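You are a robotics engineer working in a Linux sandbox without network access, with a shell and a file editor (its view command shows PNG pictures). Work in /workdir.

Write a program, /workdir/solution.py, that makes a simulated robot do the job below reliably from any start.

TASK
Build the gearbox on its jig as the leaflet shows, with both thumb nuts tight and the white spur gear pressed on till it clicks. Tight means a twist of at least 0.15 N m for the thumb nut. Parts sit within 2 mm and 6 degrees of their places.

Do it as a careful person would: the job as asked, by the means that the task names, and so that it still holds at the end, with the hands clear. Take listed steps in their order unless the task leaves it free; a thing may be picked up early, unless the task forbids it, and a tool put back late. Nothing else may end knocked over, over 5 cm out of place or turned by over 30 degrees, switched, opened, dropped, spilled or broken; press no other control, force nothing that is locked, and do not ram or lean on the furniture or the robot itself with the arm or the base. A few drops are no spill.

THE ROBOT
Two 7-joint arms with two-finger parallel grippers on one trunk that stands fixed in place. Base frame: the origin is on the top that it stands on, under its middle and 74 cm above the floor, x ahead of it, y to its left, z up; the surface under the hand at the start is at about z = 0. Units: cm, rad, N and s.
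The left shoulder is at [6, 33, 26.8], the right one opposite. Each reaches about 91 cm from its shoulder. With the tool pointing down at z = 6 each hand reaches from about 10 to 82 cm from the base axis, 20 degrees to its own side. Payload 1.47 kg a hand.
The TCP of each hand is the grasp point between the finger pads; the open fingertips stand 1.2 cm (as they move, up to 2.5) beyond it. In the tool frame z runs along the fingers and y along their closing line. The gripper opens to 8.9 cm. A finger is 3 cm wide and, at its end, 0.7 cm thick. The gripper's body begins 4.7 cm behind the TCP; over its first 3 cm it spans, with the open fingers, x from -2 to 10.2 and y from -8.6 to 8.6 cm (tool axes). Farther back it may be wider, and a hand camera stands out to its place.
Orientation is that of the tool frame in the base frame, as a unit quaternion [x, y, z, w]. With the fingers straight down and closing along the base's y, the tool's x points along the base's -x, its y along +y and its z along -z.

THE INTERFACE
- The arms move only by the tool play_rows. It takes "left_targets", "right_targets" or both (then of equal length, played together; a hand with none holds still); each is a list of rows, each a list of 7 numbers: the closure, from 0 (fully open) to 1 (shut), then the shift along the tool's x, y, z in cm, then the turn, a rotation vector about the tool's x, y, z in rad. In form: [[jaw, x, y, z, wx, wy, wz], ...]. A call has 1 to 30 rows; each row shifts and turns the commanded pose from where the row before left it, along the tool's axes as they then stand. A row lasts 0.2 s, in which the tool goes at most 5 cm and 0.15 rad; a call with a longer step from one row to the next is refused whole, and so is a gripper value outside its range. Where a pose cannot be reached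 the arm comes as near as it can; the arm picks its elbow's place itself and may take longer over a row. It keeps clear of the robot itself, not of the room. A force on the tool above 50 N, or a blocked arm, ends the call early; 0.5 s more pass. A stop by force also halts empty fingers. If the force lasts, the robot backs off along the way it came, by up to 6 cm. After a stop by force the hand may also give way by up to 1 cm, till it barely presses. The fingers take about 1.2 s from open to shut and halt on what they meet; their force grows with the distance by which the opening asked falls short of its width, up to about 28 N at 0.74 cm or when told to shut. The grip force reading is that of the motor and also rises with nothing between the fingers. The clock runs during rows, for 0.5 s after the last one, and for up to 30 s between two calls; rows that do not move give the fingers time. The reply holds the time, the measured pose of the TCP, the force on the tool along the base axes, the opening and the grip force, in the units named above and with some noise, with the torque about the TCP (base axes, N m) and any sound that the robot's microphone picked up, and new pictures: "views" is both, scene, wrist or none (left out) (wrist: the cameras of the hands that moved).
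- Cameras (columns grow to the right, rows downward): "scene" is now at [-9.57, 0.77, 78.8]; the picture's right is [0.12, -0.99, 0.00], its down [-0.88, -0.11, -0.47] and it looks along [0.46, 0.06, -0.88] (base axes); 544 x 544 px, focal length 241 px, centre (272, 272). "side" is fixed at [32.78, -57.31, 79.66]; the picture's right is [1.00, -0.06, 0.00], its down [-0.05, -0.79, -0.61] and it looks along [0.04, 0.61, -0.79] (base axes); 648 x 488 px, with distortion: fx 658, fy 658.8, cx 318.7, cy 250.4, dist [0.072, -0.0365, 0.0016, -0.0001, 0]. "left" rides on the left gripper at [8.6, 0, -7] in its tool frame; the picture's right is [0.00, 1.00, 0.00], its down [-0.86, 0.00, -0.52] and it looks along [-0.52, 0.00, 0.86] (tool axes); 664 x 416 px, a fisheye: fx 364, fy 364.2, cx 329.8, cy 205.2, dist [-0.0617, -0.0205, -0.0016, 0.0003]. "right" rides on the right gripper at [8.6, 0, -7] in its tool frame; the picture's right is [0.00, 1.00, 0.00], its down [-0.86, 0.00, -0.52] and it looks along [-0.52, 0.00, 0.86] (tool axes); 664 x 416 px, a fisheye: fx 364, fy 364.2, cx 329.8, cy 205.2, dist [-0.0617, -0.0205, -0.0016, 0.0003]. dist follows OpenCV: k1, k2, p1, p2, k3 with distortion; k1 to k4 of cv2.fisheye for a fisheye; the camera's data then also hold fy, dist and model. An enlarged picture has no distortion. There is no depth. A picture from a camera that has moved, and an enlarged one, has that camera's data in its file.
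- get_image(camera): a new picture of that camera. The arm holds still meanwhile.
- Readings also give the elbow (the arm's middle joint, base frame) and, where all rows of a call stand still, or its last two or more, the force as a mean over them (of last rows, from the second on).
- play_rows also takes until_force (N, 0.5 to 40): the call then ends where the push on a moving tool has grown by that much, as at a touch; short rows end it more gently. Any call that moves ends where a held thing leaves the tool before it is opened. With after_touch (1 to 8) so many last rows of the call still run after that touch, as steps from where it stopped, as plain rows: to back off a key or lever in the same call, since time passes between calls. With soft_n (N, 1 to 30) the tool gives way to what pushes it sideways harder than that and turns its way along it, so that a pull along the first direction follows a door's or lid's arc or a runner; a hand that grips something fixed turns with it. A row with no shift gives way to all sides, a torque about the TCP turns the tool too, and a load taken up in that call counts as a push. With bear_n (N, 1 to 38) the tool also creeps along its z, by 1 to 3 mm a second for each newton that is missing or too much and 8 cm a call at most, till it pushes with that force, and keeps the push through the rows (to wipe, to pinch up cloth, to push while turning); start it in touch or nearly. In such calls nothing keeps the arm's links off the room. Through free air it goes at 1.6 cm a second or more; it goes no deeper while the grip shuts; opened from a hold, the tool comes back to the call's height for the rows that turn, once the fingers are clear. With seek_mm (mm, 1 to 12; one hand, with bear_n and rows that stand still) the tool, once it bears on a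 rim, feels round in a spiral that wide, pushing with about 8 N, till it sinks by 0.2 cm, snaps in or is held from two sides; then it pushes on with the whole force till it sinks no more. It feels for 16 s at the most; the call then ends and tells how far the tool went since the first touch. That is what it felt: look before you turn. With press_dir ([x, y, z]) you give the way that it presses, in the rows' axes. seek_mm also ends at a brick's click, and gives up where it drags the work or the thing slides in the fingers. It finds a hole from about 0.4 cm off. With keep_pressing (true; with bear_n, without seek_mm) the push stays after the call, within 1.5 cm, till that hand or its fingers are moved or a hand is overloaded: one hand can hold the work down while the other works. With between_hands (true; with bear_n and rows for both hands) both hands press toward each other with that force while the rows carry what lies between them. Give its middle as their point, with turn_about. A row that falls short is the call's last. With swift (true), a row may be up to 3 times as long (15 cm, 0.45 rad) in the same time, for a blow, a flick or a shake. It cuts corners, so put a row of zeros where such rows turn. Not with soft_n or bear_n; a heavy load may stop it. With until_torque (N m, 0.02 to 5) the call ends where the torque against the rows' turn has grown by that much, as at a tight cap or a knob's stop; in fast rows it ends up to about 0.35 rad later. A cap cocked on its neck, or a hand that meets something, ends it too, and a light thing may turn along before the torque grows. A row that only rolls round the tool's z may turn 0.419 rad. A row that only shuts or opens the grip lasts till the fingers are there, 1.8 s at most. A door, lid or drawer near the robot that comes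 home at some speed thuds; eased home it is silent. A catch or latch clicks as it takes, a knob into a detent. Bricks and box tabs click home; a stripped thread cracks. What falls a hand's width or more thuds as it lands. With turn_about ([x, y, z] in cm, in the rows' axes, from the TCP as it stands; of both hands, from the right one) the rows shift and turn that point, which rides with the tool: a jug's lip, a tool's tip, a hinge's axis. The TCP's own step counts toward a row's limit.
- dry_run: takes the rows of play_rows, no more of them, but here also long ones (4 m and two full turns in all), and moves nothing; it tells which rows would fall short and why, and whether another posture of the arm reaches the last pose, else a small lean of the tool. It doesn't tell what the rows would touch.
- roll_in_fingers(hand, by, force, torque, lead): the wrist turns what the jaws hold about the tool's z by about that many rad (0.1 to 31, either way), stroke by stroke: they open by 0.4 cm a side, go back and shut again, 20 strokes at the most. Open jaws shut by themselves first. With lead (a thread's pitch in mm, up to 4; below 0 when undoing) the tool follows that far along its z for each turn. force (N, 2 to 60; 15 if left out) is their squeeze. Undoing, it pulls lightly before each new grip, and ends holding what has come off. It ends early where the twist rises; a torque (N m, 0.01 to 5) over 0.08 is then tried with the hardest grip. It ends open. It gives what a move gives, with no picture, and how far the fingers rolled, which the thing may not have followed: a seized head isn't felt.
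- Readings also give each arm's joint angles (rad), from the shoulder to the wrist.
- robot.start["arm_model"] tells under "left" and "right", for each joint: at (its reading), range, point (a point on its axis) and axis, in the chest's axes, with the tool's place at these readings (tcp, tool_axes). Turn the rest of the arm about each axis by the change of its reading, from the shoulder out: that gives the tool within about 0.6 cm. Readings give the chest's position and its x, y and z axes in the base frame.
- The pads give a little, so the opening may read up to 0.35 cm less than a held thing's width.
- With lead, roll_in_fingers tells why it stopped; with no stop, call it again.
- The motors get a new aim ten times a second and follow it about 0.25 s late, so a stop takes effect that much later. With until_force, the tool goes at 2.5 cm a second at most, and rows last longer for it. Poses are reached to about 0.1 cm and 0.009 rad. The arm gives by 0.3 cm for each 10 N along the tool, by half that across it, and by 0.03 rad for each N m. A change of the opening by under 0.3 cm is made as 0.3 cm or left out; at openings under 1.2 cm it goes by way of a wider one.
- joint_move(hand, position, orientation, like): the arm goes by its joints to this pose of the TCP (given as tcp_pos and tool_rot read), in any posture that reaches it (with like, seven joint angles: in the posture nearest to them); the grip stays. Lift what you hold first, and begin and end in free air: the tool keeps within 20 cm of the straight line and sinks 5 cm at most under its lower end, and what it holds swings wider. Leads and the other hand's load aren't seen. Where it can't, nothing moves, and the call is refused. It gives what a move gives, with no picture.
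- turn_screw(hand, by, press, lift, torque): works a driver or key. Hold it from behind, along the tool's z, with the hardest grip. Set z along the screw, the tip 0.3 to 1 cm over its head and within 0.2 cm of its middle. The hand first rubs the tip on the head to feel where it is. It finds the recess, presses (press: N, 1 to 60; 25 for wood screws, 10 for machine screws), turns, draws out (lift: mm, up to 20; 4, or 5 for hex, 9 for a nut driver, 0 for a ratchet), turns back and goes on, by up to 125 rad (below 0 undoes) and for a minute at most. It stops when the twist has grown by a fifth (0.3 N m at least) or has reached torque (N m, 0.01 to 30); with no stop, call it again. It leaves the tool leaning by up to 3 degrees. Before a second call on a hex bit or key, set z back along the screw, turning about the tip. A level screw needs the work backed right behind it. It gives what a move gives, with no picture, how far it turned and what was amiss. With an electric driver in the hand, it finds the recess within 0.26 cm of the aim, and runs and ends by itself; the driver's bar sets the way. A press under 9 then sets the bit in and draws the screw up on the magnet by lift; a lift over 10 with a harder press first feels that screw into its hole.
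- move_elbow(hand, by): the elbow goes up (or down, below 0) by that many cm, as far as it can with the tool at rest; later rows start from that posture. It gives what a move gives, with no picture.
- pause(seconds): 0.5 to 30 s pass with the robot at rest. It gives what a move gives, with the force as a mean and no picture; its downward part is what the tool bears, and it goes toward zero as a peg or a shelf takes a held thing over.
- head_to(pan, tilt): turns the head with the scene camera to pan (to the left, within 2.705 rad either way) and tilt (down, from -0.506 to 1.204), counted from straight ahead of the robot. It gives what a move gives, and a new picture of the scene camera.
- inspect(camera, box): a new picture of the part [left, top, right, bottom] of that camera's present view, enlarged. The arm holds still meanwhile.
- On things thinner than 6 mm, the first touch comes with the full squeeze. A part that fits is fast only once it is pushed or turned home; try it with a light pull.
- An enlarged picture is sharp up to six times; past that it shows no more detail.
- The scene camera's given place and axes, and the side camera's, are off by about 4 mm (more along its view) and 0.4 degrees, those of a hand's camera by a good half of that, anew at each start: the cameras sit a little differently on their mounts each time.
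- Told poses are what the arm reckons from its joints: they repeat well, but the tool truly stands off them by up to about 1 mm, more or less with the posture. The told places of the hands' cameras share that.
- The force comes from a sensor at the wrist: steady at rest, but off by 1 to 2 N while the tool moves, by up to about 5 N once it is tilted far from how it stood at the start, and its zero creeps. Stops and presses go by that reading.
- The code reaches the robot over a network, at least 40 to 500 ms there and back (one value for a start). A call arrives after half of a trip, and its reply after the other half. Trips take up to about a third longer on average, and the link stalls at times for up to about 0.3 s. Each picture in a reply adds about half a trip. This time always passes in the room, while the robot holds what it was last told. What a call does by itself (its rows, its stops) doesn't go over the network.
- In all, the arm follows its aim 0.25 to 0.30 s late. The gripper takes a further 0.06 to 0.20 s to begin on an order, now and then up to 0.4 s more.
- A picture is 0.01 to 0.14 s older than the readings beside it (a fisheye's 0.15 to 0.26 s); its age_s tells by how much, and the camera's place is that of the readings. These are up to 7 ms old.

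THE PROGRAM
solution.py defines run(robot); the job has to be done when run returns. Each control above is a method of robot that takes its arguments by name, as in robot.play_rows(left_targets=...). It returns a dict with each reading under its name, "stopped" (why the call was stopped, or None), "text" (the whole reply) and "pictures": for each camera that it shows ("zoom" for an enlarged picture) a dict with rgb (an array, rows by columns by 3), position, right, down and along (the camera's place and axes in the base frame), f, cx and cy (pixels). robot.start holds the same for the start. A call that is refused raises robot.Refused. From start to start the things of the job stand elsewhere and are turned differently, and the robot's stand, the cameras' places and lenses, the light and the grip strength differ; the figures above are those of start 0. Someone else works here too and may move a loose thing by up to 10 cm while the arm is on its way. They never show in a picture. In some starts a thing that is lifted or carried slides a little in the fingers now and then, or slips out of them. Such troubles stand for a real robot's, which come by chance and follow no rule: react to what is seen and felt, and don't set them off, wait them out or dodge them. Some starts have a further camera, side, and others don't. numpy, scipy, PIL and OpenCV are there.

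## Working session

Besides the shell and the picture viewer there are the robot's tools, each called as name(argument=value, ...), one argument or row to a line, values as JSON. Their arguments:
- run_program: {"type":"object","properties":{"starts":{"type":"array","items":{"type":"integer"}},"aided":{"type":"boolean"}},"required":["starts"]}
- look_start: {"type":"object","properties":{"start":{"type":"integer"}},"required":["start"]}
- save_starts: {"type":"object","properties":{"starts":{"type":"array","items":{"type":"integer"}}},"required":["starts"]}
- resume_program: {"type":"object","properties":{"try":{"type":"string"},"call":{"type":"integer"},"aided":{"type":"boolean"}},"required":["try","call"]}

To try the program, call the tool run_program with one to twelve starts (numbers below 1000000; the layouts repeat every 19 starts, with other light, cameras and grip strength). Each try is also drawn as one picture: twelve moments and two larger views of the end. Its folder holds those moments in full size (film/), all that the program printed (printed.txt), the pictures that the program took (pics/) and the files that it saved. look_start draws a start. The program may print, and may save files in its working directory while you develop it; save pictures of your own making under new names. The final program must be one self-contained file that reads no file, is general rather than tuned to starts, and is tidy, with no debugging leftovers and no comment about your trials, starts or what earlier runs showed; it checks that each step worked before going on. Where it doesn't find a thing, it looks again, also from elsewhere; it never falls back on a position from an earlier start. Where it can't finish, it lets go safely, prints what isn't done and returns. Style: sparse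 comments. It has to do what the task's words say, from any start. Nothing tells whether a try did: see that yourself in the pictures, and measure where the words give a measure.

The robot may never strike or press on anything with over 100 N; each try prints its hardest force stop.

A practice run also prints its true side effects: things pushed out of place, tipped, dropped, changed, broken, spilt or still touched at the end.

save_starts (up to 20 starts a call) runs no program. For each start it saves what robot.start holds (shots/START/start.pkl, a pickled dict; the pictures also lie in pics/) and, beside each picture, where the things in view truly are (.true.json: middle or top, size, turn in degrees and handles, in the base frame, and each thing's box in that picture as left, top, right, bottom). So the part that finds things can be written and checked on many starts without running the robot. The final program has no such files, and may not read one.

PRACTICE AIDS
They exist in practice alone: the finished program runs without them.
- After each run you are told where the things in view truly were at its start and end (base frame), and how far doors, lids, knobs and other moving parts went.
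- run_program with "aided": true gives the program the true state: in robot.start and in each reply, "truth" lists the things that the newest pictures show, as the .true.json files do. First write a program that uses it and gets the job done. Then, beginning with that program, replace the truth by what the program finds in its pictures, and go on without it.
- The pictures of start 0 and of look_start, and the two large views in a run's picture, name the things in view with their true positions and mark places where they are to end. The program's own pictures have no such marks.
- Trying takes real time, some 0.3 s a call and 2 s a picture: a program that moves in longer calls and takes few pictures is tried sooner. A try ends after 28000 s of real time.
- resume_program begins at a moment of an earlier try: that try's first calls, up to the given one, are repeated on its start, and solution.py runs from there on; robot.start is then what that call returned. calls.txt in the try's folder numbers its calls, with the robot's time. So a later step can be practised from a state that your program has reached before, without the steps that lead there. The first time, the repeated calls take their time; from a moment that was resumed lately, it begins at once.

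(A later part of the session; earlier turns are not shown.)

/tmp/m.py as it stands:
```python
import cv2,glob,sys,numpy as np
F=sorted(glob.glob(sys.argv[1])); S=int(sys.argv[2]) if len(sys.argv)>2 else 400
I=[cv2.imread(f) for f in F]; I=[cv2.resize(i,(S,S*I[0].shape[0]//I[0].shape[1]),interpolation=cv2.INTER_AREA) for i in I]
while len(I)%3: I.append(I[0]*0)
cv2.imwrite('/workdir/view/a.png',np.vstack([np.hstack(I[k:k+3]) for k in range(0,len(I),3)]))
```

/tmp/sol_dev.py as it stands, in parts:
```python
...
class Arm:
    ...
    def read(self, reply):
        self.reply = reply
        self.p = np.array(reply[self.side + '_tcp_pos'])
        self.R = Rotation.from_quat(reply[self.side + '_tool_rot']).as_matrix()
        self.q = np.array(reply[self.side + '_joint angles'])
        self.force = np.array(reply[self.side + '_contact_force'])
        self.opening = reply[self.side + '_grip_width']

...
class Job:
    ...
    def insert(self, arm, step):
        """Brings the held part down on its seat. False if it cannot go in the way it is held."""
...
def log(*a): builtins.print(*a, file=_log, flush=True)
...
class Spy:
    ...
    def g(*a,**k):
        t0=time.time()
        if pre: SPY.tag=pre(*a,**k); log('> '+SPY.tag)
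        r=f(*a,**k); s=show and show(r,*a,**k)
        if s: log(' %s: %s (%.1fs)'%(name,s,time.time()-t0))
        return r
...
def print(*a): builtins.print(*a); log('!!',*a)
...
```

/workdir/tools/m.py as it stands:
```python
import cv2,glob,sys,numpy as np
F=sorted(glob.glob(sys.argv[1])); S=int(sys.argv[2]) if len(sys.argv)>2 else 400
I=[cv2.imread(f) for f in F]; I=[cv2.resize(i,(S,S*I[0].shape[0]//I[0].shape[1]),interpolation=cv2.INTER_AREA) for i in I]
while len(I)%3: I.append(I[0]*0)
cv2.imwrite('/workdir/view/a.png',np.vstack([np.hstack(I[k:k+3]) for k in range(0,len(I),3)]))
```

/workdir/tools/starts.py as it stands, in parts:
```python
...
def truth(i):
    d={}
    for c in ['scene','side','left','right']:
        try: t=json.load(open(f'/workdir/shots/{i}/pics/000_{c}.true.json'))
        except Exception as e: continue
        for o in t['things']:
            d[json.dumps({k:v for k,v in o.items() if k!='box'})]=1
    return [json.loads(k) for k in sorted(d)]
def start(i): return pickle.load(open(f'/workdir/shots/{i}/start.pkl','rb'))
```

```bash
cd /workdir && grep -n "MOUNT\|!!" runs/021_start1/log.txt | sed -n '1,28p' | cut -c1-70 | paste - - ; Q=1 W=170 tools/lg 021_start1 84 150
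```

```text
37:> MOUNT lower output bearing	85:> MOUNT lower idler bearing
153:!! lower idler bearing: the bearing had to be set down	169:> MOUNT lower idler bearing
216:> MOUNT lower input bearing	239:!! lower input bearing: the grasp of the bearing failed
242:> MOUNT lower input bearing	267:!! lower input bearing: the left arm refuses a posture
293:> MOUNT lower input bearing	340:> MOUNT output gear
379:> MOUNT idler gear	421:> MOUNT input gear
478:!! input gear: the input gear is not in its place	494:> MOUNT top plate
544:> MOUNT upper output bearing	588:> MOUNT upper idler bearing
634:> MOUNT upper input bearing	681:!! upper input bearing: the left arm refuses a posture
706:> MOUNT upper input bearing	753:> MOUNT right thumb nut
762:!! right thumb nut: the thumb nut cannot be grasped where it lies	765:> MOUNT right thumb nut
816:> MOUNT left thumb nut	825:!! left thumb nut: the thumb nut cannot be grasped where it lies
828:> MOUNT left thumb nut	837:!! left thumb nut: the thumb nut cannot be grasped where it lies
840:> MOUNT left thumb nut	849:!! left thumb nut: the thumb nut cannot be grasped where it lies
 mount: DONE
> MOUNT lower idler bearing
> take beari[31.13 52.5 1.55] t0 s1.33
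 plan_grasp: left 1.21 hold 0 open 3.6 direct 1 pitch 0.00 tilt 0.00
 plan_grasp: right inf
 [58] t142 jm l [30.17 53.46 10.75] [0.09 -0.45 -0.84 2.73 -0.48 0.79 2.02]
 pic59 locate: beari[31.02 52.31 1.61] t0 s0.85 TRUE d[-0.08 0.01 -0.09] t0
 plan_grasp: left 0.73 hold 0 open 3.6 direct 1 pitch 0.00 tilt 0.00
 plan_grasp: right inf
 [60] t154 l [30.15 53.46 10.71] f [-0.2 0.4 0.5] w 3.6 
 [61] t156 jm l [31.02 52.31 9.47] [0.01 -0.36 -0.72 2.75 -0.38 0.7 0.96]
 pic62 sharpen: beari[31.12 52.2 1.52] t2 s0.82 TRUE d[0.02 -0.1 -0.18] t0
> close [31.12 52.2 4.04]
 [63] t162 l [31.13 52.21 3.98] f [-0.1 0.5 0.7] w 3.6 {uf4.5}
 [64] t163 l [31.13 52.2 3.98] f [-0.2 0.5 0.8] w 2.2 
 [65] t166 l [31.12 52.23 7.1] f [0.1 0.4 0.2] w 2.2 {uf12}
 [66] t167 l [31.1 52.18 9.81] f [0.1 0.4 0.3] w 2.2 
> insert bearing
 pic67 check_hold: in tool [-0.02 0.01 2.69] axis [0.02 -0.01 -1.] s0.77 TRUE d[-0. -0.02 -0.03] t0
 [68] t169 jm l [30.78 44.71 11.74] [0.23 -0.63 -0.73 2.82 -0.48 0.92 1.39]
 [69] t171 jm l [28.9 38.77 12.61] [0.42 -0.86 -0.73 2.89 -0.57 1.1 1.78]
 [70] t172 jm l [26.43 34.46 12.72] [0.62 -1.1 -0.75 2.96 -0.67 1.26 2.19]
 [71] t173 jm l [24.49 31.13 12.09] [0.89 -1.37 -0.84 3.03 -0.84 1.47 2.65]
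 [72] t176 l [24.44 31.14 6.77] f [-0.2 0.4 0.4] w 2.2 {uf5}
 pic73 check_hold: in tool [-0.03 0. 2.68] axis [0.03 0. -1.] s0.76 TRUE d[0.13 0.07 0.04] t1
 assembly: d [0.11 -0.08 0.01] yaw 0.0022
 line_up: goal [24.58 31.04 5.08]
 [74] t178 l [24.6 31.06 6.22] f [-0.1 0.7 0.4] w 2.2 {uf5}
 [75] t180 l [24.58 31.04 5.52] f [-0.3 0.4 0.9] w 2.2 {uf3.5} STOP9
 [76] t181 pause r [17.65 -33.03 66.12] f [-0.1 0.9 0.1] w 8.88 {seconds: 0.6}
 [77] t186 l [24.53 31.01 5.5] f [0. -1.1 4.3] w 2.2 {bear_n: 4, soft_n: 2}
 [78] t187 l [24.57 31.09 6.79] f [-0.1 0.4 0.] w 2.2 
 pic79 check_hold: in tool [-0.03 0.01 2.68] axis [0.03 -0. -1.] s0.77 TRUE d[0.06 0.05 0.06] t2
 assembly: d [0.08 -0.09 0.01] yaw 0.0005
 line_up: goal [24.56 31.03 5.09]
 [80] t188 l [24.6 31.09 6.09] f [-0.4 0.3 0.5] w 2.2 {uf5}
 [81] t191 l [24.57 31.11 5.53] f [-0.3 0.5 0.2] w 2.2 {uf3.5} STOP8
 [82] t192 pause r [17.65 -33.03 66.12] f [-0.1 0.7 0.2] w 8.88 {seconds: 0.6}
 [83] t196 l [24.53 31.06 5.53] f [-0.2 -1.5 4.2] w 2.2 {bear_n: 4, soft_n: 2}
 [84] t198 l [24.51 31.04 6.7] f [0. 0.3 -0.1] w 2.2 
 pic85 check_hold: in tool [-0.02 -0. 2.67] axis [0.03 0.01 -1.] s0.78 TRUE d[0.09 0. -0.02] t2
 assembly: d [0.1 -0.07 0.01] yaw 0.0022
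 line_up: goal [24.57 31.04 5.08]
 [86] t199 l [24.52 31.18 6.06] f [0. 0.3 0.3] w 2.2 {uf5}
 [87] t201 l [24.48 31.25 5.55] f [-0.1 0.6 0.3] w 2.2 {uf3.5} STOP7
 [88] t202 pause r [17.65 -33.03 66.12] f [-0.2 0.9 0.1] w 8.88 {seconds: 0.6}
 [89] t207 l [24.53 31.19 5.5] f [-1.3 0.5 4.8] w 2.2 {bear_n: 4, soft_n: 2}
 [90] t208 l [24.46 31.2 6.76] f [-0.3 0.5 0.1] w 2.2 
 pic91 check_hold: in tool [0.02 0. 2.65] axis [-0.04 0. -1.] s0.77 TRUE d[0.05 0.07 0.06] t5
 assembly: d [0.08 -0. 0.] yaw 0.0019
 line_up: goal [24.52 31.23 5.06]
 [92] t210 l [24.47 31.09 12.] f [-0.3 0.6 0.1] w 2.2 
 insert: False
> put_down
 pic93 check_hold: in tool [0.01 0.01 2.67] axis [-0.04 -0. -1.] s0.77 TRUE d[0.08 0.07 -0.02] t5
 [94] t214 jm l [32.23 5.06 9.76] [0.95 -0.06 -0.1 2.52 -0.15 0.69 1.75]
 [95] t220 l [32.26 5.08 2.82] f [-0.3 0.5 0.7] w 2.2 {uf3} STOP27
 [96] t221 pause r [17.65 -33.03 66.12] f [-0.2 0.9 0.1] w 8.88 {seconds: 0.6}
 [97] t222 l [32.27 5.08 2.82] f [-0.2 0.3 0.4] w 3.2 
```

```bash
cd /workdir && cat > tools/bins.py <<'EOF'
import sys,glob,re,numpy as np
rows=[]
for f in sorted(sum([glob.glob('/workdir/runs/%s/log.txt'%p) for p in sys.argv[1:]],[])):
    L=open(f).read().split('\n'); dz=0
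    for i,l in enumerate(L):
        if 'sharpen: beari' in l and 'TRUE' in l: dz=float(re.findall(r'-?[\d.]+',l.split('TRUE d')[1])[2]); z0=float(re.findall(r'-?[\d.]+',l.split('beari')[1])[2])
        if l.startswith('> insert bearing'):
            s='';g=None
            for m in L[i+1:]:
                if 'in tool' in m and g is None: h=float(re.findall(r'-?[\d.]+',m.split('in tool')[1])[2])
                if 'goal' in m: g=np.array(re.findall(r'-?[\d.]+',m.split('goal')[1])[:3],float); s+='|'
                z=re.search(r'play_ [lr] \[([^]]*)\]',m)
                if z and s and ("'until_force': 3.5" in m or "'bear_n': 4" in m):
                    d=np.array(z.group(1).split(),float)-g; s+=('j' if 'bear' in m else '')+'%.2f(%.2f) '%(d[2],np.hypot(*d[:2]))
                if "'bear_n': 14" in m: s+='P'
                if 'insert: False' in m: s+='F'; break
                if 'height_on_seat' in m or 'in_place:' in m: break
            if g is not None: rows.append((h,'%s z %.2f dz %.2f %s %s'%(f.split('/')[3][:3]+f.split('/')[3][9:],z0,dz,'U' if g[2]>7 else 'L',s)))
for h,s in sorted(rows): print('%.2f'%h,s)
EOF
python3 tools/bins.py '01[4-7]*' '021*' | cut -c1-75 | paste - - | column -t -s$'\t'
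```

```text
bash: column: command not found
```

```bash
cd /workdir && python3 tools/bins.py '01[6-7]*' '021*' | cut -c1-75 | paste - -
```

```text
2.65 0173 z 1.48 dz -0.22 L |0.39(0.04) 	2.68 0211 z 1.52 dz -0.18 L |0.44(0.00) j0.42(0.06) |0.44(0.08) j0.44(0.04)
2.70 0170 z 1.57 dz -0.13 L |0.41(0.02) j0.42(0.09) |0.37(0.10) 	2.71 0171 z 1.67 dz -0.03 U |0.39(0.03) 
2.76 0170 z 1.62 dz -0.08 L |0.28(0.01) 	2.77 0171 z 1.71 dz 0.01 U |0.36(0.05) 
2.77 0213 z 1.54 dz -0.16 U |0.34(0.04) 	2.78 0171 z 1.62 dz -0.08 L |0.40(0.03) j0.33(0.07) 
2.78 01712 z 1.56 dz -0.14 L |0.38(0.01) 	2.78 01712 z 1.63 dz -0.07 L |0.39(0.08) 
2.78 01712 z 1.64 dz -0.06 U |0.33(0.07) 	2.79 0171 z 0.38 dz -0.02 L |0.38(0.01) 
2.79 0171 z 1.73 dz 0.03 L |0.34(0.04) 	2.79 0173 z 1.57 dz -0.13 L |0.30(0.04) 
2.79 0210 z 1.58 dz -0.12 U |0.36(0.06) 	2.79 0213 z 1.64 dz -0.06 L |0.32(0.05) 
2.80 0210 z 1.61 dz -0.09 L |0.35(0.06) 	2.80 0213 z 1.61 dz -0.09 L |0.28(0.02) 
2.81 02113 z 1.63 dz -0.07 L |0.40(0.13) j0.25(0.05) 	2.82 0170 z 1.63 dz -0.07 U |0.32(0.03) 
2.82 0173 z 1.71 dz 0.01 L |0.29(0.04) 	2.82 0210 z 1.59 dz -0.11 L |0.28(0.01) 
2.82 02113 z 1.66 dz -0.04 L |0.23(0.03) 	2.82 0213 z 1.67 dz -0.03 U |0.28(0.00) 
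2.83 0170 z 1.65 dz -0.05 U |0.23(0.04) 	2.83 0213 z 0.34 dz -0.06 U |0.37(0.04) 
2.84 0171 z 1.74 dz 0.04 U |0.37(0.06) 	2.86 01712 z 1.62 dz -0.08 U |0.32(0.04) 
2.86 0213 z 1.61 dz -0.09 L |0.35(0.04) 	2.87 01712 z 1.62 dz -0.08 L |0.15(0.04) 
2.87 0211 z 1.68 dz -0.02 L |0.22(0.03) 	2.88 0170 z 1.67 dz -0.03 L |0.16(0.03) 
2.88 0210 z 1.61 dz -0.09 L |0.15(0.04) 	2.88 0211 z 1.68 dz -0.02 L |0.44(0.04) j0.22(0.12) 
2.88 02113 z 1.64 dz -0.06 L |0.29(0.02) 	2.89 01712 z 1.62 dz -0.08 U |0.16(0.05) 
2.89 0210 z 1.62 dz -0.08 U |0.18(0.02) 	2.89 0211 z 0.40 dz -0.00 U |0.21(0.05) 
2.89 0211 z 1.72 dz 0.02 L |0.22(0.02) 	2.89 0211 z 1.79 dz 0.09 U |0.23(0.05) 
2.92 0210 z 1.61 dz -0.09 U |0.18(0.01) 	2.93 0211 z 0.34 dz -0.06 U |0.16(0.03) 
```

```bash
cd /workdir && cat > solution.py <<'EOF'
import numpy as np, cv2
def run(robot):
    def go(rows,**k):
        r=robot.play_rows(right_targets=rows,**k); print(r['right_grip_width'],r['right_tcp_pos'],r['right_contact_force'],r['right_finger_force'],(r['stopped'] or '')[:60]); return r
    j=1-3.6/8.88
    for dz in (0.25,-0.08,-0.08,-0.08,-0.08):
        go([[j,0,0,dz,0,0,0]])
        r=go([[1,0,0,0,0,0,0]])
        if r['right_grip_width']<2: break
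        go([[j,0,0,0,0,0,0]])
EOF
```

```text
(no output)
```

resume_program(
  try="021_start3",
  call=34,
)

```text
start 3: the program ran to its end; ended at 91 s after 14 calls; force stops 0; side effects: gb bearing3 is still touched; picture: runs/023_start3/film.png
truly, at the start (base frame, cm): gearbox bearing middle [14.7, 22.4, 1.7], turned -72.0 degrees; gearbox bearing middle [19.3, 23.9, 1.7], turned -72.0 degrees; gearbox bearing middle [23.8, 25.3, 1.7], turned -72.0 degrees; gearbox bearing middle [16.2, 17.9, 1.7], turned -72.0 degrees; gearbox bearing middle [20.7, 19.3, 1.7], turned -72.0 degrees; gearbox bearing middle [25.3, 20.8, 1.7], turned -72.0 degrees; output gear middle [13.6, -5.3, 2.1], turned -23.0 degrees; idler gear middle [24.6, -3.3, 2.1], turned -161.0 degrees; input gear middle [16.1, 4.5, 3.4], turned 6.0 degrees; top plate middle [33.3, -0.1, 0.5], turned -103.0 degrees; thumb nut middle [30.9, 30.0, 0.6], turned 0.0 degrees; thumb nut middle [32.6, 12.4, 0.6], turned -8.0 degrees; spur gear middle [12.0, -16.5, 2.0], turned 85.0 degrees; gearbox leaflet middle [51.7, -0.3, 13.3], turned -87.0 degrees; bearing board middle [20.0, 21.6, 0.8], turned -72.0 degrees; gear block middle [15.8, -19.2, 0.6], turned -106.0 degrees
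truly, at the end (base frame, cm): gearbox bearing middle [14.8, 22.3, 1.7], turned -72.0 degrees; gearbox bearing middle [19.4, 23.8, 1.7], turned -72.0 degrees; gearbox bearing middle [23.9, 25.3, 1.7], turned -72.0 degrees; gearbox bearing middle [16.8, 17.4, 2.0], turned -77.0 degrees; gearbox bearing middle [20.9, 19.2, 1.7], turned -72.0 degrees; gearbox bearing middle [25.5, 20.8, 1.7], turned -72.0 degrees; output gear middle [13.6, -5.3, 2.1], turned -23.0 degrees; idler gear middle [24.6, -3.3, 2.1], turned -161.0 degrees; input gear middle [16.1, 4.5, 3.4], turned 6.0 degrees; top plate middle [33.3, -0.1, 0.5], turned -103.0 degrees; thumb nut middle [30.9, 30.0, 0.6], turned 0.0 degrees; thumb nut middle [32.6, 12.4, 0.6], turned -8.0 degrees; spur gear middle [12.0, -16.5, 2.0], turned 85.0 degrees; bearing board middle [20.2, 21.5, 0.8], turned -72.0 degrees; gear block middle [15.8, -19.2, 0.6], turned -106.0 degrees; gearbox leaflet middle [51.7, -0.3, 13.3], turned -87.0 degrees
3.57 [16.15, 17.92, 3.99] [-0.6, -0.2, -0.1] 0.1 
2.2 [16.16, 17.91, 3.99] [-0.7, -0.2, 0.0] 28.0 
3.6 [16.15, 17.91, 3.99] [-0.6, -0.1, -0.1] 0.0 
3.6 [16.16, 17.9, 4.09] [-0.6, -0.1, 0.0] 0.0 
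2.2 [16.16, 17.9, 4.08] [-0.6, -0.1, 0.0] 27.2 
3.57 [16.16, 17.89, 4.07] [-0.5, -0.1, 0.0] 0.1 
3.57 [16.14, 17.9, 4.19] [-0.7, -0.2, 0.1] 0.0 
2.2 [16.14, 17.9, 4.19] [-0.6, -0.4, 0.2] 27.5 
3.57 [16.14, 17.9, 4.18] [-0.8, -0.3, 0.1] 0.1 
3.57 [16.13, 17.9, 4.19] [-0.7, -0.3, 0.1] 0.0 
2.2 [16.13, 17.9, 4.18] [-0.8, -0.3, 0.2] 27.9 
3.57 [16.14, 17.9, 4.25] [-0.6, -0.2, -0.1] 0.0 
3.57 [16.14, 17.9, 4.25] [-0.6, -0.2, -0.1] 0.1 
0.0 [16.07, 18.15, 4.81] [-0.5, -0.6, 0.4] 22.6 stopped in row 1 (right hand): the held thing left the tool;
```

```bash
cd /workdir && cat > /tmp/exp.py <<'EOF'
import numpy as np, cv2
DX,DY=%s
def run(robot):
    def go(rows,**k):
        r=robot.play_rows(left_targets=rows,**k); print(r['left_grip_width'],r['left_tcp_pos'],r['left_contact_force'],(r['stopped'] or '')[:20]); return r
    def pic(n):
        r=robot.inspect(camera='left',box=[230,130,430,300]); cv2.imwrite('z%%d.png'%%n,r['pictures']['zoom']['rgb'][...,::-1])
    go([[1,0,0,-0.5,0,0,0],[1,DX,DY,0,0,0,0]])
    go([[1,0,0,0.1,0,0,0]]*8,until_force=3.5); pic(0)
    j=1-3.2/8.88
    go([[j,0,0,0,0,0,0]]); pic(1)
    go([[j,0,0,-0.7,0,0,0]]*2)
    j=1-1.25/8.88
    go([[j,-DX,-DY,0,0,0,0]]*1)
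    go([[j,0,0,0.1,0,0,0]]*18,until_force=5)
    go([[j,0,0,0,0,0,0]]*12,bear_n=14,soft_n=2)
    go([[j,0,0,-0.7,0,0,0]]*3); go([[0.6,0,0,0,0,0,0]]); pic(2)
EOF
python3 -c "print(open('/tmp/exp.py').read()%'0.2,0.0')" > solution.py
```

```text
(no output)
```

resume_program(
  try="021_start1",
  call=75,
)

```text
start 1: the program ran to its end; ended at 196 s after 12 calls; force stops 0; side effects: none; picture: runs/024_start1/film.png
truly, at the start (base frame, cm): gearbox bearing middle [22.3, 58.3, 1.7], turned -98.0 degrees; gearbox bearing middle [27.0, 57.7, 1.7], turned -98.0 degrees; gearbox bearing middle [31.8, 57.0, 1.7], turned -98.0 degrees; gearbox bearing middle [21.6, 53.5, 1.7], turned -98.0 degrees; gearbox bearing middle [26.4, 52.9, 1.7], turned -98.0 degrees; gearbox bearing middle [31.1, 52.3, 1.7], turned -98.0 degrees; output gear middle [34.9, 36.3, 2.1], turned -29.0 degrees; idler gear middle [12.0, 18.0, 1.8], turned 57.0 degrees; input gear middle [49.2, 11.4, 2.6], turned -5.0 degrees; top plate middle [7.6, 55.7, 0.5], turned -67.0 degrees; thumb nut middle [15.1, 30.6, 0.6], turned 32.0 degrees; thumb nut middle [37.7, 12.0, 0.6], turned -33.0 degrees; spur gear middle [32.8, 25.1, 0.8], turned -43.0 degrees; light bar middle [40.5, -10.0, 1.1], turned 0.0 degrees; sand board middle [24.0, -6.1, 1.7], turned 0.0 degrees; clamp nut middle [35.0, -13.0, 0.6], turned -90.0 degrees
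truly, at the end (base frame, cm): gearbox bearing middle [22.3, 58.3, 1.7], turned -98.0 degrees; gearbox bearing middle [27.0, 57.7, 1.7], turned -98.0 degrees; gearbox bearing middle [31.8, 57.0, 1.7], turned -98.0 degrees; gearbox bearing middle [21.6, 53.5, 1.7], turned -98.0 degrees; gearbox bearing middle [24.5, 27.4, 2.8], turned -52.0 degrees; gearbox bearing middle [24.5, 31.0, 2.8], turned -72.0 degrees; output gear middle [34.9, 36.3, 2.1], turned -29.0 degrees; idler gear middle [12.0, 18.0, 1.8], turned 57.0 degrees; input gear middle [49.2, 11.4, 2.6], turned -5.0 degrees; top plate middle [7.6, 55.7, 0.5], turned -67.0 degrees; thumb nut middle [15.1, 30.6, 0.6], turned 32.0 degrees; thumb nut middle [37.7, 12.0, 0.6], turned -33.0 degrees; spur gear middle [32.8, 25.1, 0.8], turned -43.0 degrees; bearing board middle [26.7, 55.3, 0.8], turned -98.0 degrees; gear block middle [17.0, 7.2, 0.6], turned -127.0 degrees; gearbox leaflet middle [51.9, 38.6, 13.3], turned -95.0 degrees
2.2 [24.44, 31.2, 5.99] [0.0, 0.5, 0.1] 
2.2 [24.49, 31.21, 5.56] [-0.1, 0.4, 0.4] stopped in row 7 (le
3.2 [24.49, 31.21, 5.56] [-0.2, 0.4, 0.5] 
3.2 [24.46, 31.2, 6.99] [-0.1, 0.4, 0.6] 
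1.27 [24.51, 30.96, 6.97] [-0.2, 0.2, 0.3] 
1.27 [24.51, 31.05, 5.68] [-0.3, 0.7, 1.0] stopped in row 15 (l
1.27 [24.59, 31.07, 5.65] [0.1, -0.9, 14.6] 
1.27 [24.41, 31.04, 7.26] [-0.1, 0.6, 0.3] 
3.56 [24.41, 31.05, 7.26] [0.0, 0.5, 0.2]
```

```bash
cd /workdir && python3 tools/m.py 'runs/024_start1/z[0-5].png' 400
```

```text
(no output)
```

View /workdir/view/a.png

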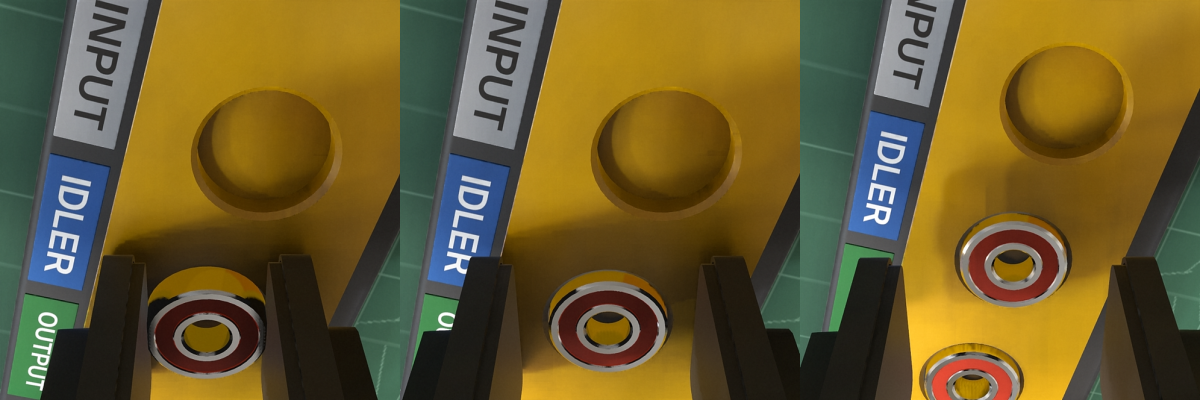

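```bash
cd /workdir && Q=1 W=170 tools/lg 021_start1 216 267 | grep -v plan_grasp.*inf; echo ...; Q=1 W=170 tools/lg 021_start1 455 493;  echo ...; Q=1 W=170 tools/lg 021_start1 816 826
```

```text
> MOUNT lower input bearing
> take beari[26.98 57.9 1.55] t0 s1.33
 plan_grasp: left 1.32 hold 0 open 3.6 direct 1 pitch 0.00 tilt 0.00
 [135] t303 jm l [28.28 57.55 10.75] [0.63 -1.37 -1.31 2.58 -1.24 1.54 -0.18]
 pic136 locate: beari[27.07 57.83 1.77] t1 s0.87 TRUE d[0.07 0.13 0.07] t0
 plan_grasp: left 1.13 hold 0 open 3.6 direct 1 pitch 0.00 tilt 0.00
 [137] t315 l [28.27 57.57 10.72] f [-0.2 0.6 0.6] w 3.6 
 [138] t317 jm l [27.07 57.83 9.47] [0.56 -1.35 -1.34 2.61 -1.26 1.5 0.81]
 pic139 sharpen: beari[27.12 57.83 1.78] t1 s0.81 TRUE d[0.12 0.13 0.08] t0
> close [27.12 57.83 4.3]
 [140] t323 l [27.17 57.84 4.37] f [-0.5 0.5 0.5] w 3.6 {uf4.5}
 [141] t325 l [27.21 57.8 4.53] f [-0.5 0.6 1.] w 0.0 stopped in row 1 (left hand): the held thing left the tool; the commanded pose is now the measured one
 [142] t327 l [27.21 57.8 4.55] f [-0.4 0.3 1.4] w 3.6 
 [143] t328 l [27.08 57.83 6.85] f [-0.6 0.6 0.4] w 3.6 
 [144] t329 l [27.05 57.88 9.52] f [-0.5 0.6 0.4] w 3.6 
> glance [27.12 57.83 1.78]
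 [145] t330 jm l [28.82 64.19 19.51] [0.63 -1.11 -1.19 2.29 -0.98 1.53 1.17]
 pic146 absorb: gear [17,7,0.6:1.38 37,-9,0.6:1.17] beari[19,9,0.6:1.06 37,-6,0.6:1.03] top p[8,56,0.4:1.43] idler[12,18,2.0:0.80] outpu[35,36,2.1:1.08] spur [33,25,0.9:1.14 24,
!! lower input bearing: the grasp of the bearing failed
> recover
 [147] t339 l [28.84 64.16 19.47] f [-0.3 0.7 0.6] w 3.6 
> MOUNT lower input bearing
> take beari[32.4 5.22 0.51] t7 s2.00
 plan_grasp: left 1.30 hold 0 open 3.6 direct 1 pitch 0.00 tilt 0.13
 plan_grasp: right 1.36 hold 0 open 3.6 direct 1 pitch 0.00 tilt 0.13
 [148] t344 jm l [43.57 34.7 25.62] [0.69 -0.57 -0.6 2.43 -0.46 1.09 1.6]
 [149] t345 jm l [32.75 6.53 9.71] [0.93 -0.08 -0.15 2.56 -0.02 0.67 2.1]
 pic150 locate: beari[32.44 5.29 0.46] t1 s0.88 TRUE d[0.04 0.09 0.06] t0
 plan_grasp: left 0.59 hold 0 open 3.6 direct 1 pitch 0.00 tilt 0.00
 plan_grasp: right 1.34 hold 0 open 3.6 direct 1 pitch 0.00 tilt 0.00
 [151] t350 jm l [32.44 5.29 9.47] [0.96 -0.06 -0.15 2.54 -0.02 0.67 1.09]
 pic152 sharpen: beari[32.42 5.25 0.4] t1 s0.81 TRUE d[0.02 0.05 -0.] t0
> close [32.42 5.25 2.91]
 [153] t357 l [32.46 5.3 2.85] f [-0.2 0.6 0.7] w 3.6 {uf4.5}
 [154] t358 l [32.45 5.29 2.95] f [-0.4 0.7 0.9] w 2.2 
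 [155] t361 l [32.45 5.31 5.97] f [-0.2 0.7 0.4] w 2.2 {uf12}
 [156] t362 l [32.44 5.31 9.94] f [-0.5 0.8 0.2] w 2.2 
> insert bearing
 pic157 check_hold: in tool [-0.04 -0. 2.87] axis [0.02 0. -1.] s0.77 TRUE d[0.01 0.02 0.12] t0
 [158] t364 jm l [32.52 5.31 13.02] [0.93 -0.14 -0.13 2.5 -0.03 0.79 1.1]
 REFUSED joint_move it found no way there; nothing moved [1.1 -0.46 -0.5 2.6 1.22 -0.16 0.09]
 REFUSED joint_move it found no way there; nothing moved [1.1 -0.46 -0.5 2.6 1.22 -0.16 0.09]
 REFUSED joint_move it found no way there; nothing moved [1.1 -0.46 -0.5 2.6 1.22 -0.16 0.09]
!! lower input bearing: the left arm refuses a posture
...
> insert input gear
 pic269 check_hold: in tool [0.03 -0.06 5.63] axis [-0.01 0.01 -1.] s0.49 TRUE d[0.06 -0.12 -0.22] t0
 [270] t591 jm r [49.27 11.29 22.68] [0.56 0.55 0.34 1.33 -0.18 1.3 -1.37]
 [271] t593 jm r [24.51 34.6 15.04] [1.19 1. 0.29 0.77 -0.26 1.39 -0.99]
 [272] t595 r [24.52 34.62 10.21] f [-0.3 -0.9 -0.2] w 0.75 {uf5}
 pic273 check_hold: in tool [0.03 -0.06 5.63] axis [-0.01 0.01 -1.] s0.49 TRUE d[0.03 -0.1 -0.22] t1
 assembly: d [-0.02 0.08 0.01] yaw 0.0001
 line_up: goal [24.49 34.68 8.14]
 [274] t597 r [24.59 35.11 9.63] f [-0.4 -0.8 -0.7] w 0.75 {uf5}
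 [275] t601 r [24.55 35.11 8.53] f [-0.3 -0.6 0.5] w 0.75 {uf3} STOP18
 [276] t602 pause r [24.55 35.12 8.53] f [-0.3 -0.8 0.3] w 0.75 {seconds: 0.6}
 [277] t608 r [24.53 34.59 7.92] f [-0.5 -1.4 2.1] w 0.75 {bear_n: 2.5}
 mesh: felt [0.09 -0.08 -0.17]
 insert: True
 [278] t609 r [24.54 34.59 7.76] f [-0.4 -0.7 0.5] w 1.72 
 [279] t610 r [24.49 34.57 9.19] f [-0.2 -0.6 -0.4] w 1.72 
 [280] t612 r [24.51 34.58 12.29] f [-0.5 -1. -1.1] w 1.72 
> in_place input gear
 pic281 assembly: d [0. 0. 0.] yaw 0.0000
 height_on_seat: -0.31 input[24.42 34.52 4.79] t1 s0.66 TRUE d[-0.08 -0.08 -0.31] t0
!! input gear: the input gear is not in its place
> recover
 [282] t613 r [24.54 34.54 12.36] f [-0.4 -0.7 -0.2] w 1.72 
> make_good
 [283] t614 jm r [23.55 35.52 14.3] [1.22 1.08 0.29 0.65 -0.26 1.44 -0.96]
> in_place input gear
 pic284 assembly: d [-0.04 0.04 0.] yaw 0.0021
 height_on_seat: 0.06 input[24.31 34.8 5.47] t1 s0.66 TRUE d[-0.19 0.2 0.37] t0
 [285] t616 r [23.5 35.51 15.81] f [-0.4 -0.9 0.] w 1.72 
 [286] t618 r [23.57 35.51 12.56] f [-0.2 -0.6 0.4] w 1.72 
> in_place input gear
 pic287 assembly: d [0.06 0.01 0.01] yaw 0.0013
 height_on_seat: 0.02 input[24.6 34.67 5.13] t0 s0.68 TRUE d[0.1 0.07 0.03] t0
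 make_good: True
...
> MOUNT left thumb nut
> take thumb[15.26 30.68 0.61] t0 s1.06
 plan_grasp: left inf
 plan_grasp: right inf
 [475] t1128 jm l [19.77 28.08 12.2] [0.48 -0.77 -0.09 2.96 -0.09 1.3 -0.05]
 pic476 locate: thumb[15.11 30.72 0.52] t0 s0.81 TRUE d[0.01 0.12 -0.08] t0
 plan_grasp: left inf
 plan_grasp: right inf
!! left thumb nut: the thumb nut cannot be grasped where it lies
> recover
```

```bash
cd /workdir && cat tools/starts.py; sed -n 1,25p tools/off.py | cut -c1-200; sed -n 60,117p src/b_kin.py; sed -n '/^MAST/,/^$/p;/^KEEP_OUT/,/^$/p' src/c_solid.py; sed -n '/^JIG/,/^BEARING/p' src/d_parts.py | cut -c1-220; ls shots | tr '\n' ' '
```

```text
import json,glob,pickle
def truth(i):
    d={}
    for c in ['scene','side','left','right']:
        try: t=json.load(open(f'/workdir/shots/{i}/pics/000_{c}.true.json'))
        except Exception as e: continue
        for o in t['things']:
            d[json.dumps({k:v for k,v in o.items() if k!='box'})]=1
    return [json.loads(k) for k in sorted(d)]
def start(i): return pickle.load(open(f'/workdir/shots/{i}/start.pkl','rb'))
import sys,os,time; sys.path.insert(0,'/workdir/tools')
from load import load; load(globals(),'f')
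from pics import *
JIGS={0:(29.5,6),1:(24.5,31),2:(29.5,36),3:(19.5,1),4:(24.5,1),5:(29.5,-4),8:(29.5,-4),11:(24.5,-9),12:(29.5,-4),13:(29.5,-4),16:(19.5,1)}
class FakeArm:
    camera=Arm.camera
    def __init__(s): s.mount=np.zeros(6)
def mkview(d,arms):
    if d['cam']=='scene': v=View(d['pic'])
    else:
        a=arms.setdefault(d['cam'],FakeArm()); a.p=np.array(d['last'][d['cam']+'_tcp_pos']); v=View(d['pic'],a)
    v.d=d; return v
def draw(v,things,cover=NOTHING,crop=None,size=400,col=(255,0,255)):
    im=np.ascontiguousarray(v.rgb[...,::-1]); k=1; o=np.zeros(2)
    if crop:
        c=v.project(things[0].middle); h=crop*v.scale(things[0].middle); k=size/2/h; o=c-h
        im=cv2.warpAffine(im,np.array([[k,0,-o[0]*k],[0,k,-o[1]*k]]),(size,size),flags=cv2.INTER_CUBIC)
        im=np.clip(im*(200/max(np.percentile(im,97),1)),0,255).astype(np.uint8)
    for t in things:
        e,_,p=t.features(v,cover); P=e[:,:3]@t.R.T+t.p; T=e[:,3:6]@t.R.T
        for a,b in zip(v.project(P-0.035*T),v.project(P+0.035*T)):
            cv2.line(im,tuple(((a-o)*k*8).astype(int).tolist()),tuple(((b-o)*k*8).astype(int).tolist()),col,1,cv2.LINE_AA,3)
    return im
def runs(pat): return [os.path.basename(r) for r in sorted(glob.glob('/workdir/runs/'+pat))]
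def layout(run): return int(run.split('start')[1])%19
        R, t = self.links(q)
        return R[..., 7, :, :] @ self.tcp + t[..., 7, :], R[..., 7, :, :] @ self.tool

    def body(self, q, hand):
        """Middles and radii of the links' balls, followed by the hand's."""
        R, t = self.links(q)
        arm = np.einsum('...kij,kj->...ki', R[..., self.owner, :, :], self.balls[:, :3]) + t[..., self.owner, :]
        local = hand[:, :3] @ self.tool.T + self.tcp
        tool = np.einsum('...ij,kj->...ki', R[..., 7, :, :], local) + t[..., 7:, :]
        return np.concatenate([arm, tool], -2), np.r_[self.balls[:, 3], hand[:, 3]]

    def postures(self, p, R):
        """All postures that reach a pose, in steps of the last joint."""
        a = self.axis
        q7 = np.tile(np.linspace(-2.95, 2.95, 119), 2)
        branch = np.repeat([1, -1], 119)[:, None]
        R6 = R @ self.tool.T @ rot(-q7[:, None] * a[6])
        reach = p + R6 @ (self.point[5] - self.tcp) - self.shoulder
        upper, fore = self.point[3] - self.shoulder, self.point[5] - self.point[3]
        c, s = upper @ fore, upper @ np.cross(a[3], fore)
        bend = (dot(reach, reach) - upper @ upper - fore @ fore) / 2 / np.hypot(c, s)
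        q4 = np.arctan2(s, c) + np.arccos(np.clip(bend, -1, 1))
        R4 = rot(q4[:, None] * a[3])
        home, a5, a6 = unit(upper + R4 @ fore), R4 @ a[4], R6 @ a[5]
        across = unit(reach) - dot(unit(reach), a6)[:, None] * a6
        k = (dot(home, a5) / np.maximum(norm(across), 1e-6))[:, None]
        forearm = k * unit(across) + branch * np.sqrt(np.clip(1 - k * k, 0, 1)) * np.cross(a6, unit(across))
        R3 = frame(reach, forearm) @ frame(home, a5).swapaxes(1, 2)
        q1, q2 = np.arctan2(R3[:, 1, 2], R3[:, 0, 2]), np.arccos(np.clip(R3[:, 2, 2], -1, 1))
        q3 = np.arctan2(R3[:, 2, 1], -R3[:, 2, 0])
        wrist = (R3 @ R4).swapaxes(1, 2) @ R6
        m, n = wrist @ a[5], a[4] @ wrist
        q5 = np.arctan2(m @ np.cross(a[4], a[5]), m @ a[5])
        q6 = -np.arctan2(n @ np.cross(a[5], a[4]), n @ a[4])
        sense = np.sign([a[0, 2], a[1, 1], a[2, 2], 1, 1, 1, 1])
        real = (np.abs(bend) < 0.995) & (np.abs(k[:, 0]) < 1)
        q = np.vstack([np.stack([wrap(q1 + f), g * q2, wrap(q3 + f), q4, q5, q6, q7], 1)[real] * sense
                       for f, g in ((0, 1), (PI, -1))])
        return q[self.room(q) > 0.06]

    def room(self, q):
        return np.minimum(q - self.limits[:, 0], self.limits[:, 1] - q).min(-1)

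    def follow(self, q, p, R):
        """The postures that the arm slides into from q on its way to a pose, and which of them arrive."""
        q = q.copy()
        for _ in range(12):
            L, t = self.links(q)
            at = L[:, 7] @ self.tcp + t[:, 7]
            miss = np.c_[(p - at) / 30, rotvec(R @ (L[:, 7] @ self.tool).swapaxes(1, 2))]
            if np.abs(miss).max() < 1e-3:
                break
            axes = np.einsum('nkij,kj->nki', L[:, :7], self.axis)
            points = np.einsum('nkij,kj->nki', L[:, :7], self.point) + t[:, :7]
            J = np.concatenate([np.cross(axes, at[:, None] - points) / 30, axes], 2)
            step = (J @ np.linalg.solve(J.swapaxes(1, 2) @ J + 1e-4 * np.eye(6), miss[..., None]))[..., 0]
            q += step / np.maximum(1, np.abs(step).max(1, keepdims=True) / 0.2)
        return q, (np.abs(miss).max(1) < 3e-3) & (self.room(q) > 0.03)
MAST = np.vstack([drum(5.3, 0, 3.2), drum(3.6, 3, 7.5), block([-1.9, 0, 8.9], [9.3, 2.45, 1.8], 0.6),
                  block([-8.2, 0, 41], [1.8, 1.8, 32], 1.8, rot(-0.245 * Y))])
HEAD = drum(8, 68, 86, -12)
BASES = np.vstack([drum(6.4, 0, 1.5, 6, y) for y in (-33, 33)])
# The robot keeps its hands out of these spaces round the arms' feet.
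KEEP_OUT = np.vstack([drum(7.3, 3.4, 14, 7.3, y) for y in (-33, 33)])
KEEP_OUT = np.vstack([drum(7.3, 3.4, 14, 7.3, y) for y in (-33, 33)])
BENCH = block([0, 0, -50], [300, 300, 50])
BENCH = block([0, 0, -50], [300, 300, 50])


JIG = Kind('jig', [block([0, 0, 0.4], [3.8, 10.8, 0.4], 0.3), block([0, 0, 1.85], [2.2, 8.8, 1.05], 0.8)]
           + [drum(r, 2.9, top, 0, y) for y in POSTS for r, top in ((0.58, 5.4), (0.3, 7.5))],
           [rectangle(2.2, 8.8, 2.87, 0.8), rectangle(3.8, 10.8, 0.75, 0.3, 0.4)] + [ring(1.21, 2.9, 0, y) for y in POCKETS]
           + [ring(0.2, 7.5, 0, y) for y in POSTS] + [ring(0.32, 0.99, x, y) for x in (-2.92, 2.92) for y in (-9.92, 9.92)],
           [patch(YELLOW, (-1.7, 1.7), np.linspace(-8, 8, 9), 2.9), patch(DARK, (-2, 0, 2), (-10, 10), 0.8, 2),
            patch(BLUE, [-3.2], (-1.4, 1.4), 0.8), patch(GREEN, [-3.2], (-5, -2.2), 0.8)],
           turnings(180, 4), smooth=(3, 5), grain=0.3)
PLATE = Kind('top plate', [block([0, 0, 0.45], [2.2, 8.8, 0.45], 0.8)],
             [rectangle(2.2, 8.8, z, 0.8) for z in (0.02, 0.88)] + [ring(1.14, 0.87, 0, y) for y in POCKETS]
             + [ring(0.67, 0, 0, y) for y in POCKETS] + [ring(0.34, z, 0, y) for y in POSTS for z in (0, 0.9)],
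             [patch(YELLOW, (-1.7, 1.7), np.linspace(-8, 8, 9), z) for z in (0, 0.9)],
             turnings(90, 4) + [R @ rot(PI * Y) for R in turnings(90, 4)],
             [patch(YELLOW, (-2.9, 2.9), np.linspace(-8, 8, 7), 0.45), patch(YELLOW, (-1, 1), (-9.5, 9.5), 0.45)], grain=0.25)
BEARING = Kind('bearing', [drum(1.1, 0, 0.7)],
0 1 10 11 12 13 14 15 16 17 18 2 3 4 5 6 7 8 9 
```

```bash
cd /workdir && python3 - <<'EOF'
import sys; sys.path.insert(0,'tools')
from starts import *
for o in truth(13):
    if any(k in o['name'] for k in ('input','spur','leaflet')): print(o)
print(start(0)['arm_model']['left']['range'])
EOF
cat tools/load.py; sed -n 172,216p src/d_parts.py
```

```text
{'name': 'gearbox leaflet', 'centre': [62.0, 3.2, 13.3], 'size': [42.0, 19.3, 26.5], 'yaw': -87.0, 'tilt': 0, 'foot_top_z': [0.0, 26.5]}
{'name': 'input gear', 'centre': [42.9, -0.3, 2.3], 'size': [2.4, 2.3, 5.2], 'yaw': 10.0, 'tilt': 36, 'foot_top_z': [-0.7, 5.3]}
{'name': 'spur gear', 'centre': [35.0, -18.6, 1.6], 'size': [4.7, 4.7, 1.6], 'yaw': 148.0, 'tilt': 22, 'foot_top_z': [-0.3, 3.6]}
[[-3.05433, 3.05433], [-2.02458, 2.05949], [-3.05433, 3.05433], [-0.05236, 3.15905], [-3.05433, 3.05433], [-1.65806, 3.10669], [-3.05433, 3.05433]]
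import sys,glob,os
sys.path.insert(0,'/workdir/tools')
def source(upto='z'):
    return ''.join(open(f).read() for f in sorted(glob.glob('/workdir/src/*.py')) if os.path.basename(f)[0]<=upto)
def load(g,upto='z'):
    for f in sorted(glob.glob('/workdir/src/*.py')):
        if os.path.basename(f)[0]<=upto: exec(compile(open(f).read(),f,'exec'),g)
    g['np'].set_printoptions(suppress=True,linewidth=200,precision=3)
    def solids(self):
        return moved(self.kind.solids, self.p, self.R)

    def shifted(self, shift, turn=np.zeros(3), spin=0.0):
        R = rot(turn) @ self.R @ rot(spin * Z)
        return Thing(self.kind, self.middle + shift - R @ self.kind.middle, R, self.score)

    def carried(self, p, R):
        return Thing(self.kind, p + R @ self.p, R @ self.R, self.score)

    def relative(self, p, R):
        return Thing(self.kind, (self.p - p) @ R, R.T @ self.R, self.score)

    def levelled(self):
        """The thing set upright, if it nearly is."""
        return self.shifted(0, np.cross(self.axis, Z)) if tilt_of(self.axis) < 0.06 else self

    def features(self, view, cover=None):
        """The edges that a camera sees, which of them spin with the thing, and its paint; in its own axes."""
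        kind, eye = self.kind, (view.eye - self.p) @ self.R
        edges = np.vstack([kind.pattern, kind.edges, kind.sides(eye)])
        halo = kind.halo[~hidden(kind.halo[:, :3], 2 * kind.halo[:, :3] - eye, kind.solids, -0.15)]
        paint = np.r_[kind.paint, halo]
        if kind is INPUT:  # Bare steel looks grey only where it mirrors the ceiling.
            paint = paint[distance(paint[:, :3] + 0.1 * self.R[2], kind.solids) > 0.07]
        points = np.r_[edges[:, :3], paint[:, :3]]
        seen = ~hidden(points, eye, kind.solids)
        if cover is not None:
            seen &= view.sees(points @ self.R.T + self.p, cover)
        spins = np.arange(len(edges)) < len(kind.pattern)
        edges[spins & (edges[:, 5] == 0), 6] *= np.clip((unit(eye - kind.middle)[2] / 0.75) ** 2, 0.1, 1)
        return edges[seen[:len(edges)]], spins[seen[:len(edges)]], paint[seen[len(edges):]]

    def balls(self):
        """Balls that fill the thing, to keep it clear of others."""
        balls = []
        for x, y, z, hx, hy, hz, r in self.kind.solids[:, :7]:
            if hy <= hz:
                balls.append(chain([x, y, z - hz + hx], [x, y, z + hz - hx], int(hz / hx) + 1, hx))
            elif hx == hy:
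                balls.append(np.c_[ring(hx - hz, z, pitch=2 * hz)[:, :3], np.full(len(ring(hx - hz, z, pitch=2 * hz)), hz)])
            else:
                balls += [chain([s * (hx - hz), hz - hy, z], [s * (hx - hz), hy - hz, z], 13, hz) for s in (-1, 1)]
        balls = np.vstack(balls)
        return np.c_[balls[:, :3] @ self.R.T + self.p, balls[:, 3]]
```

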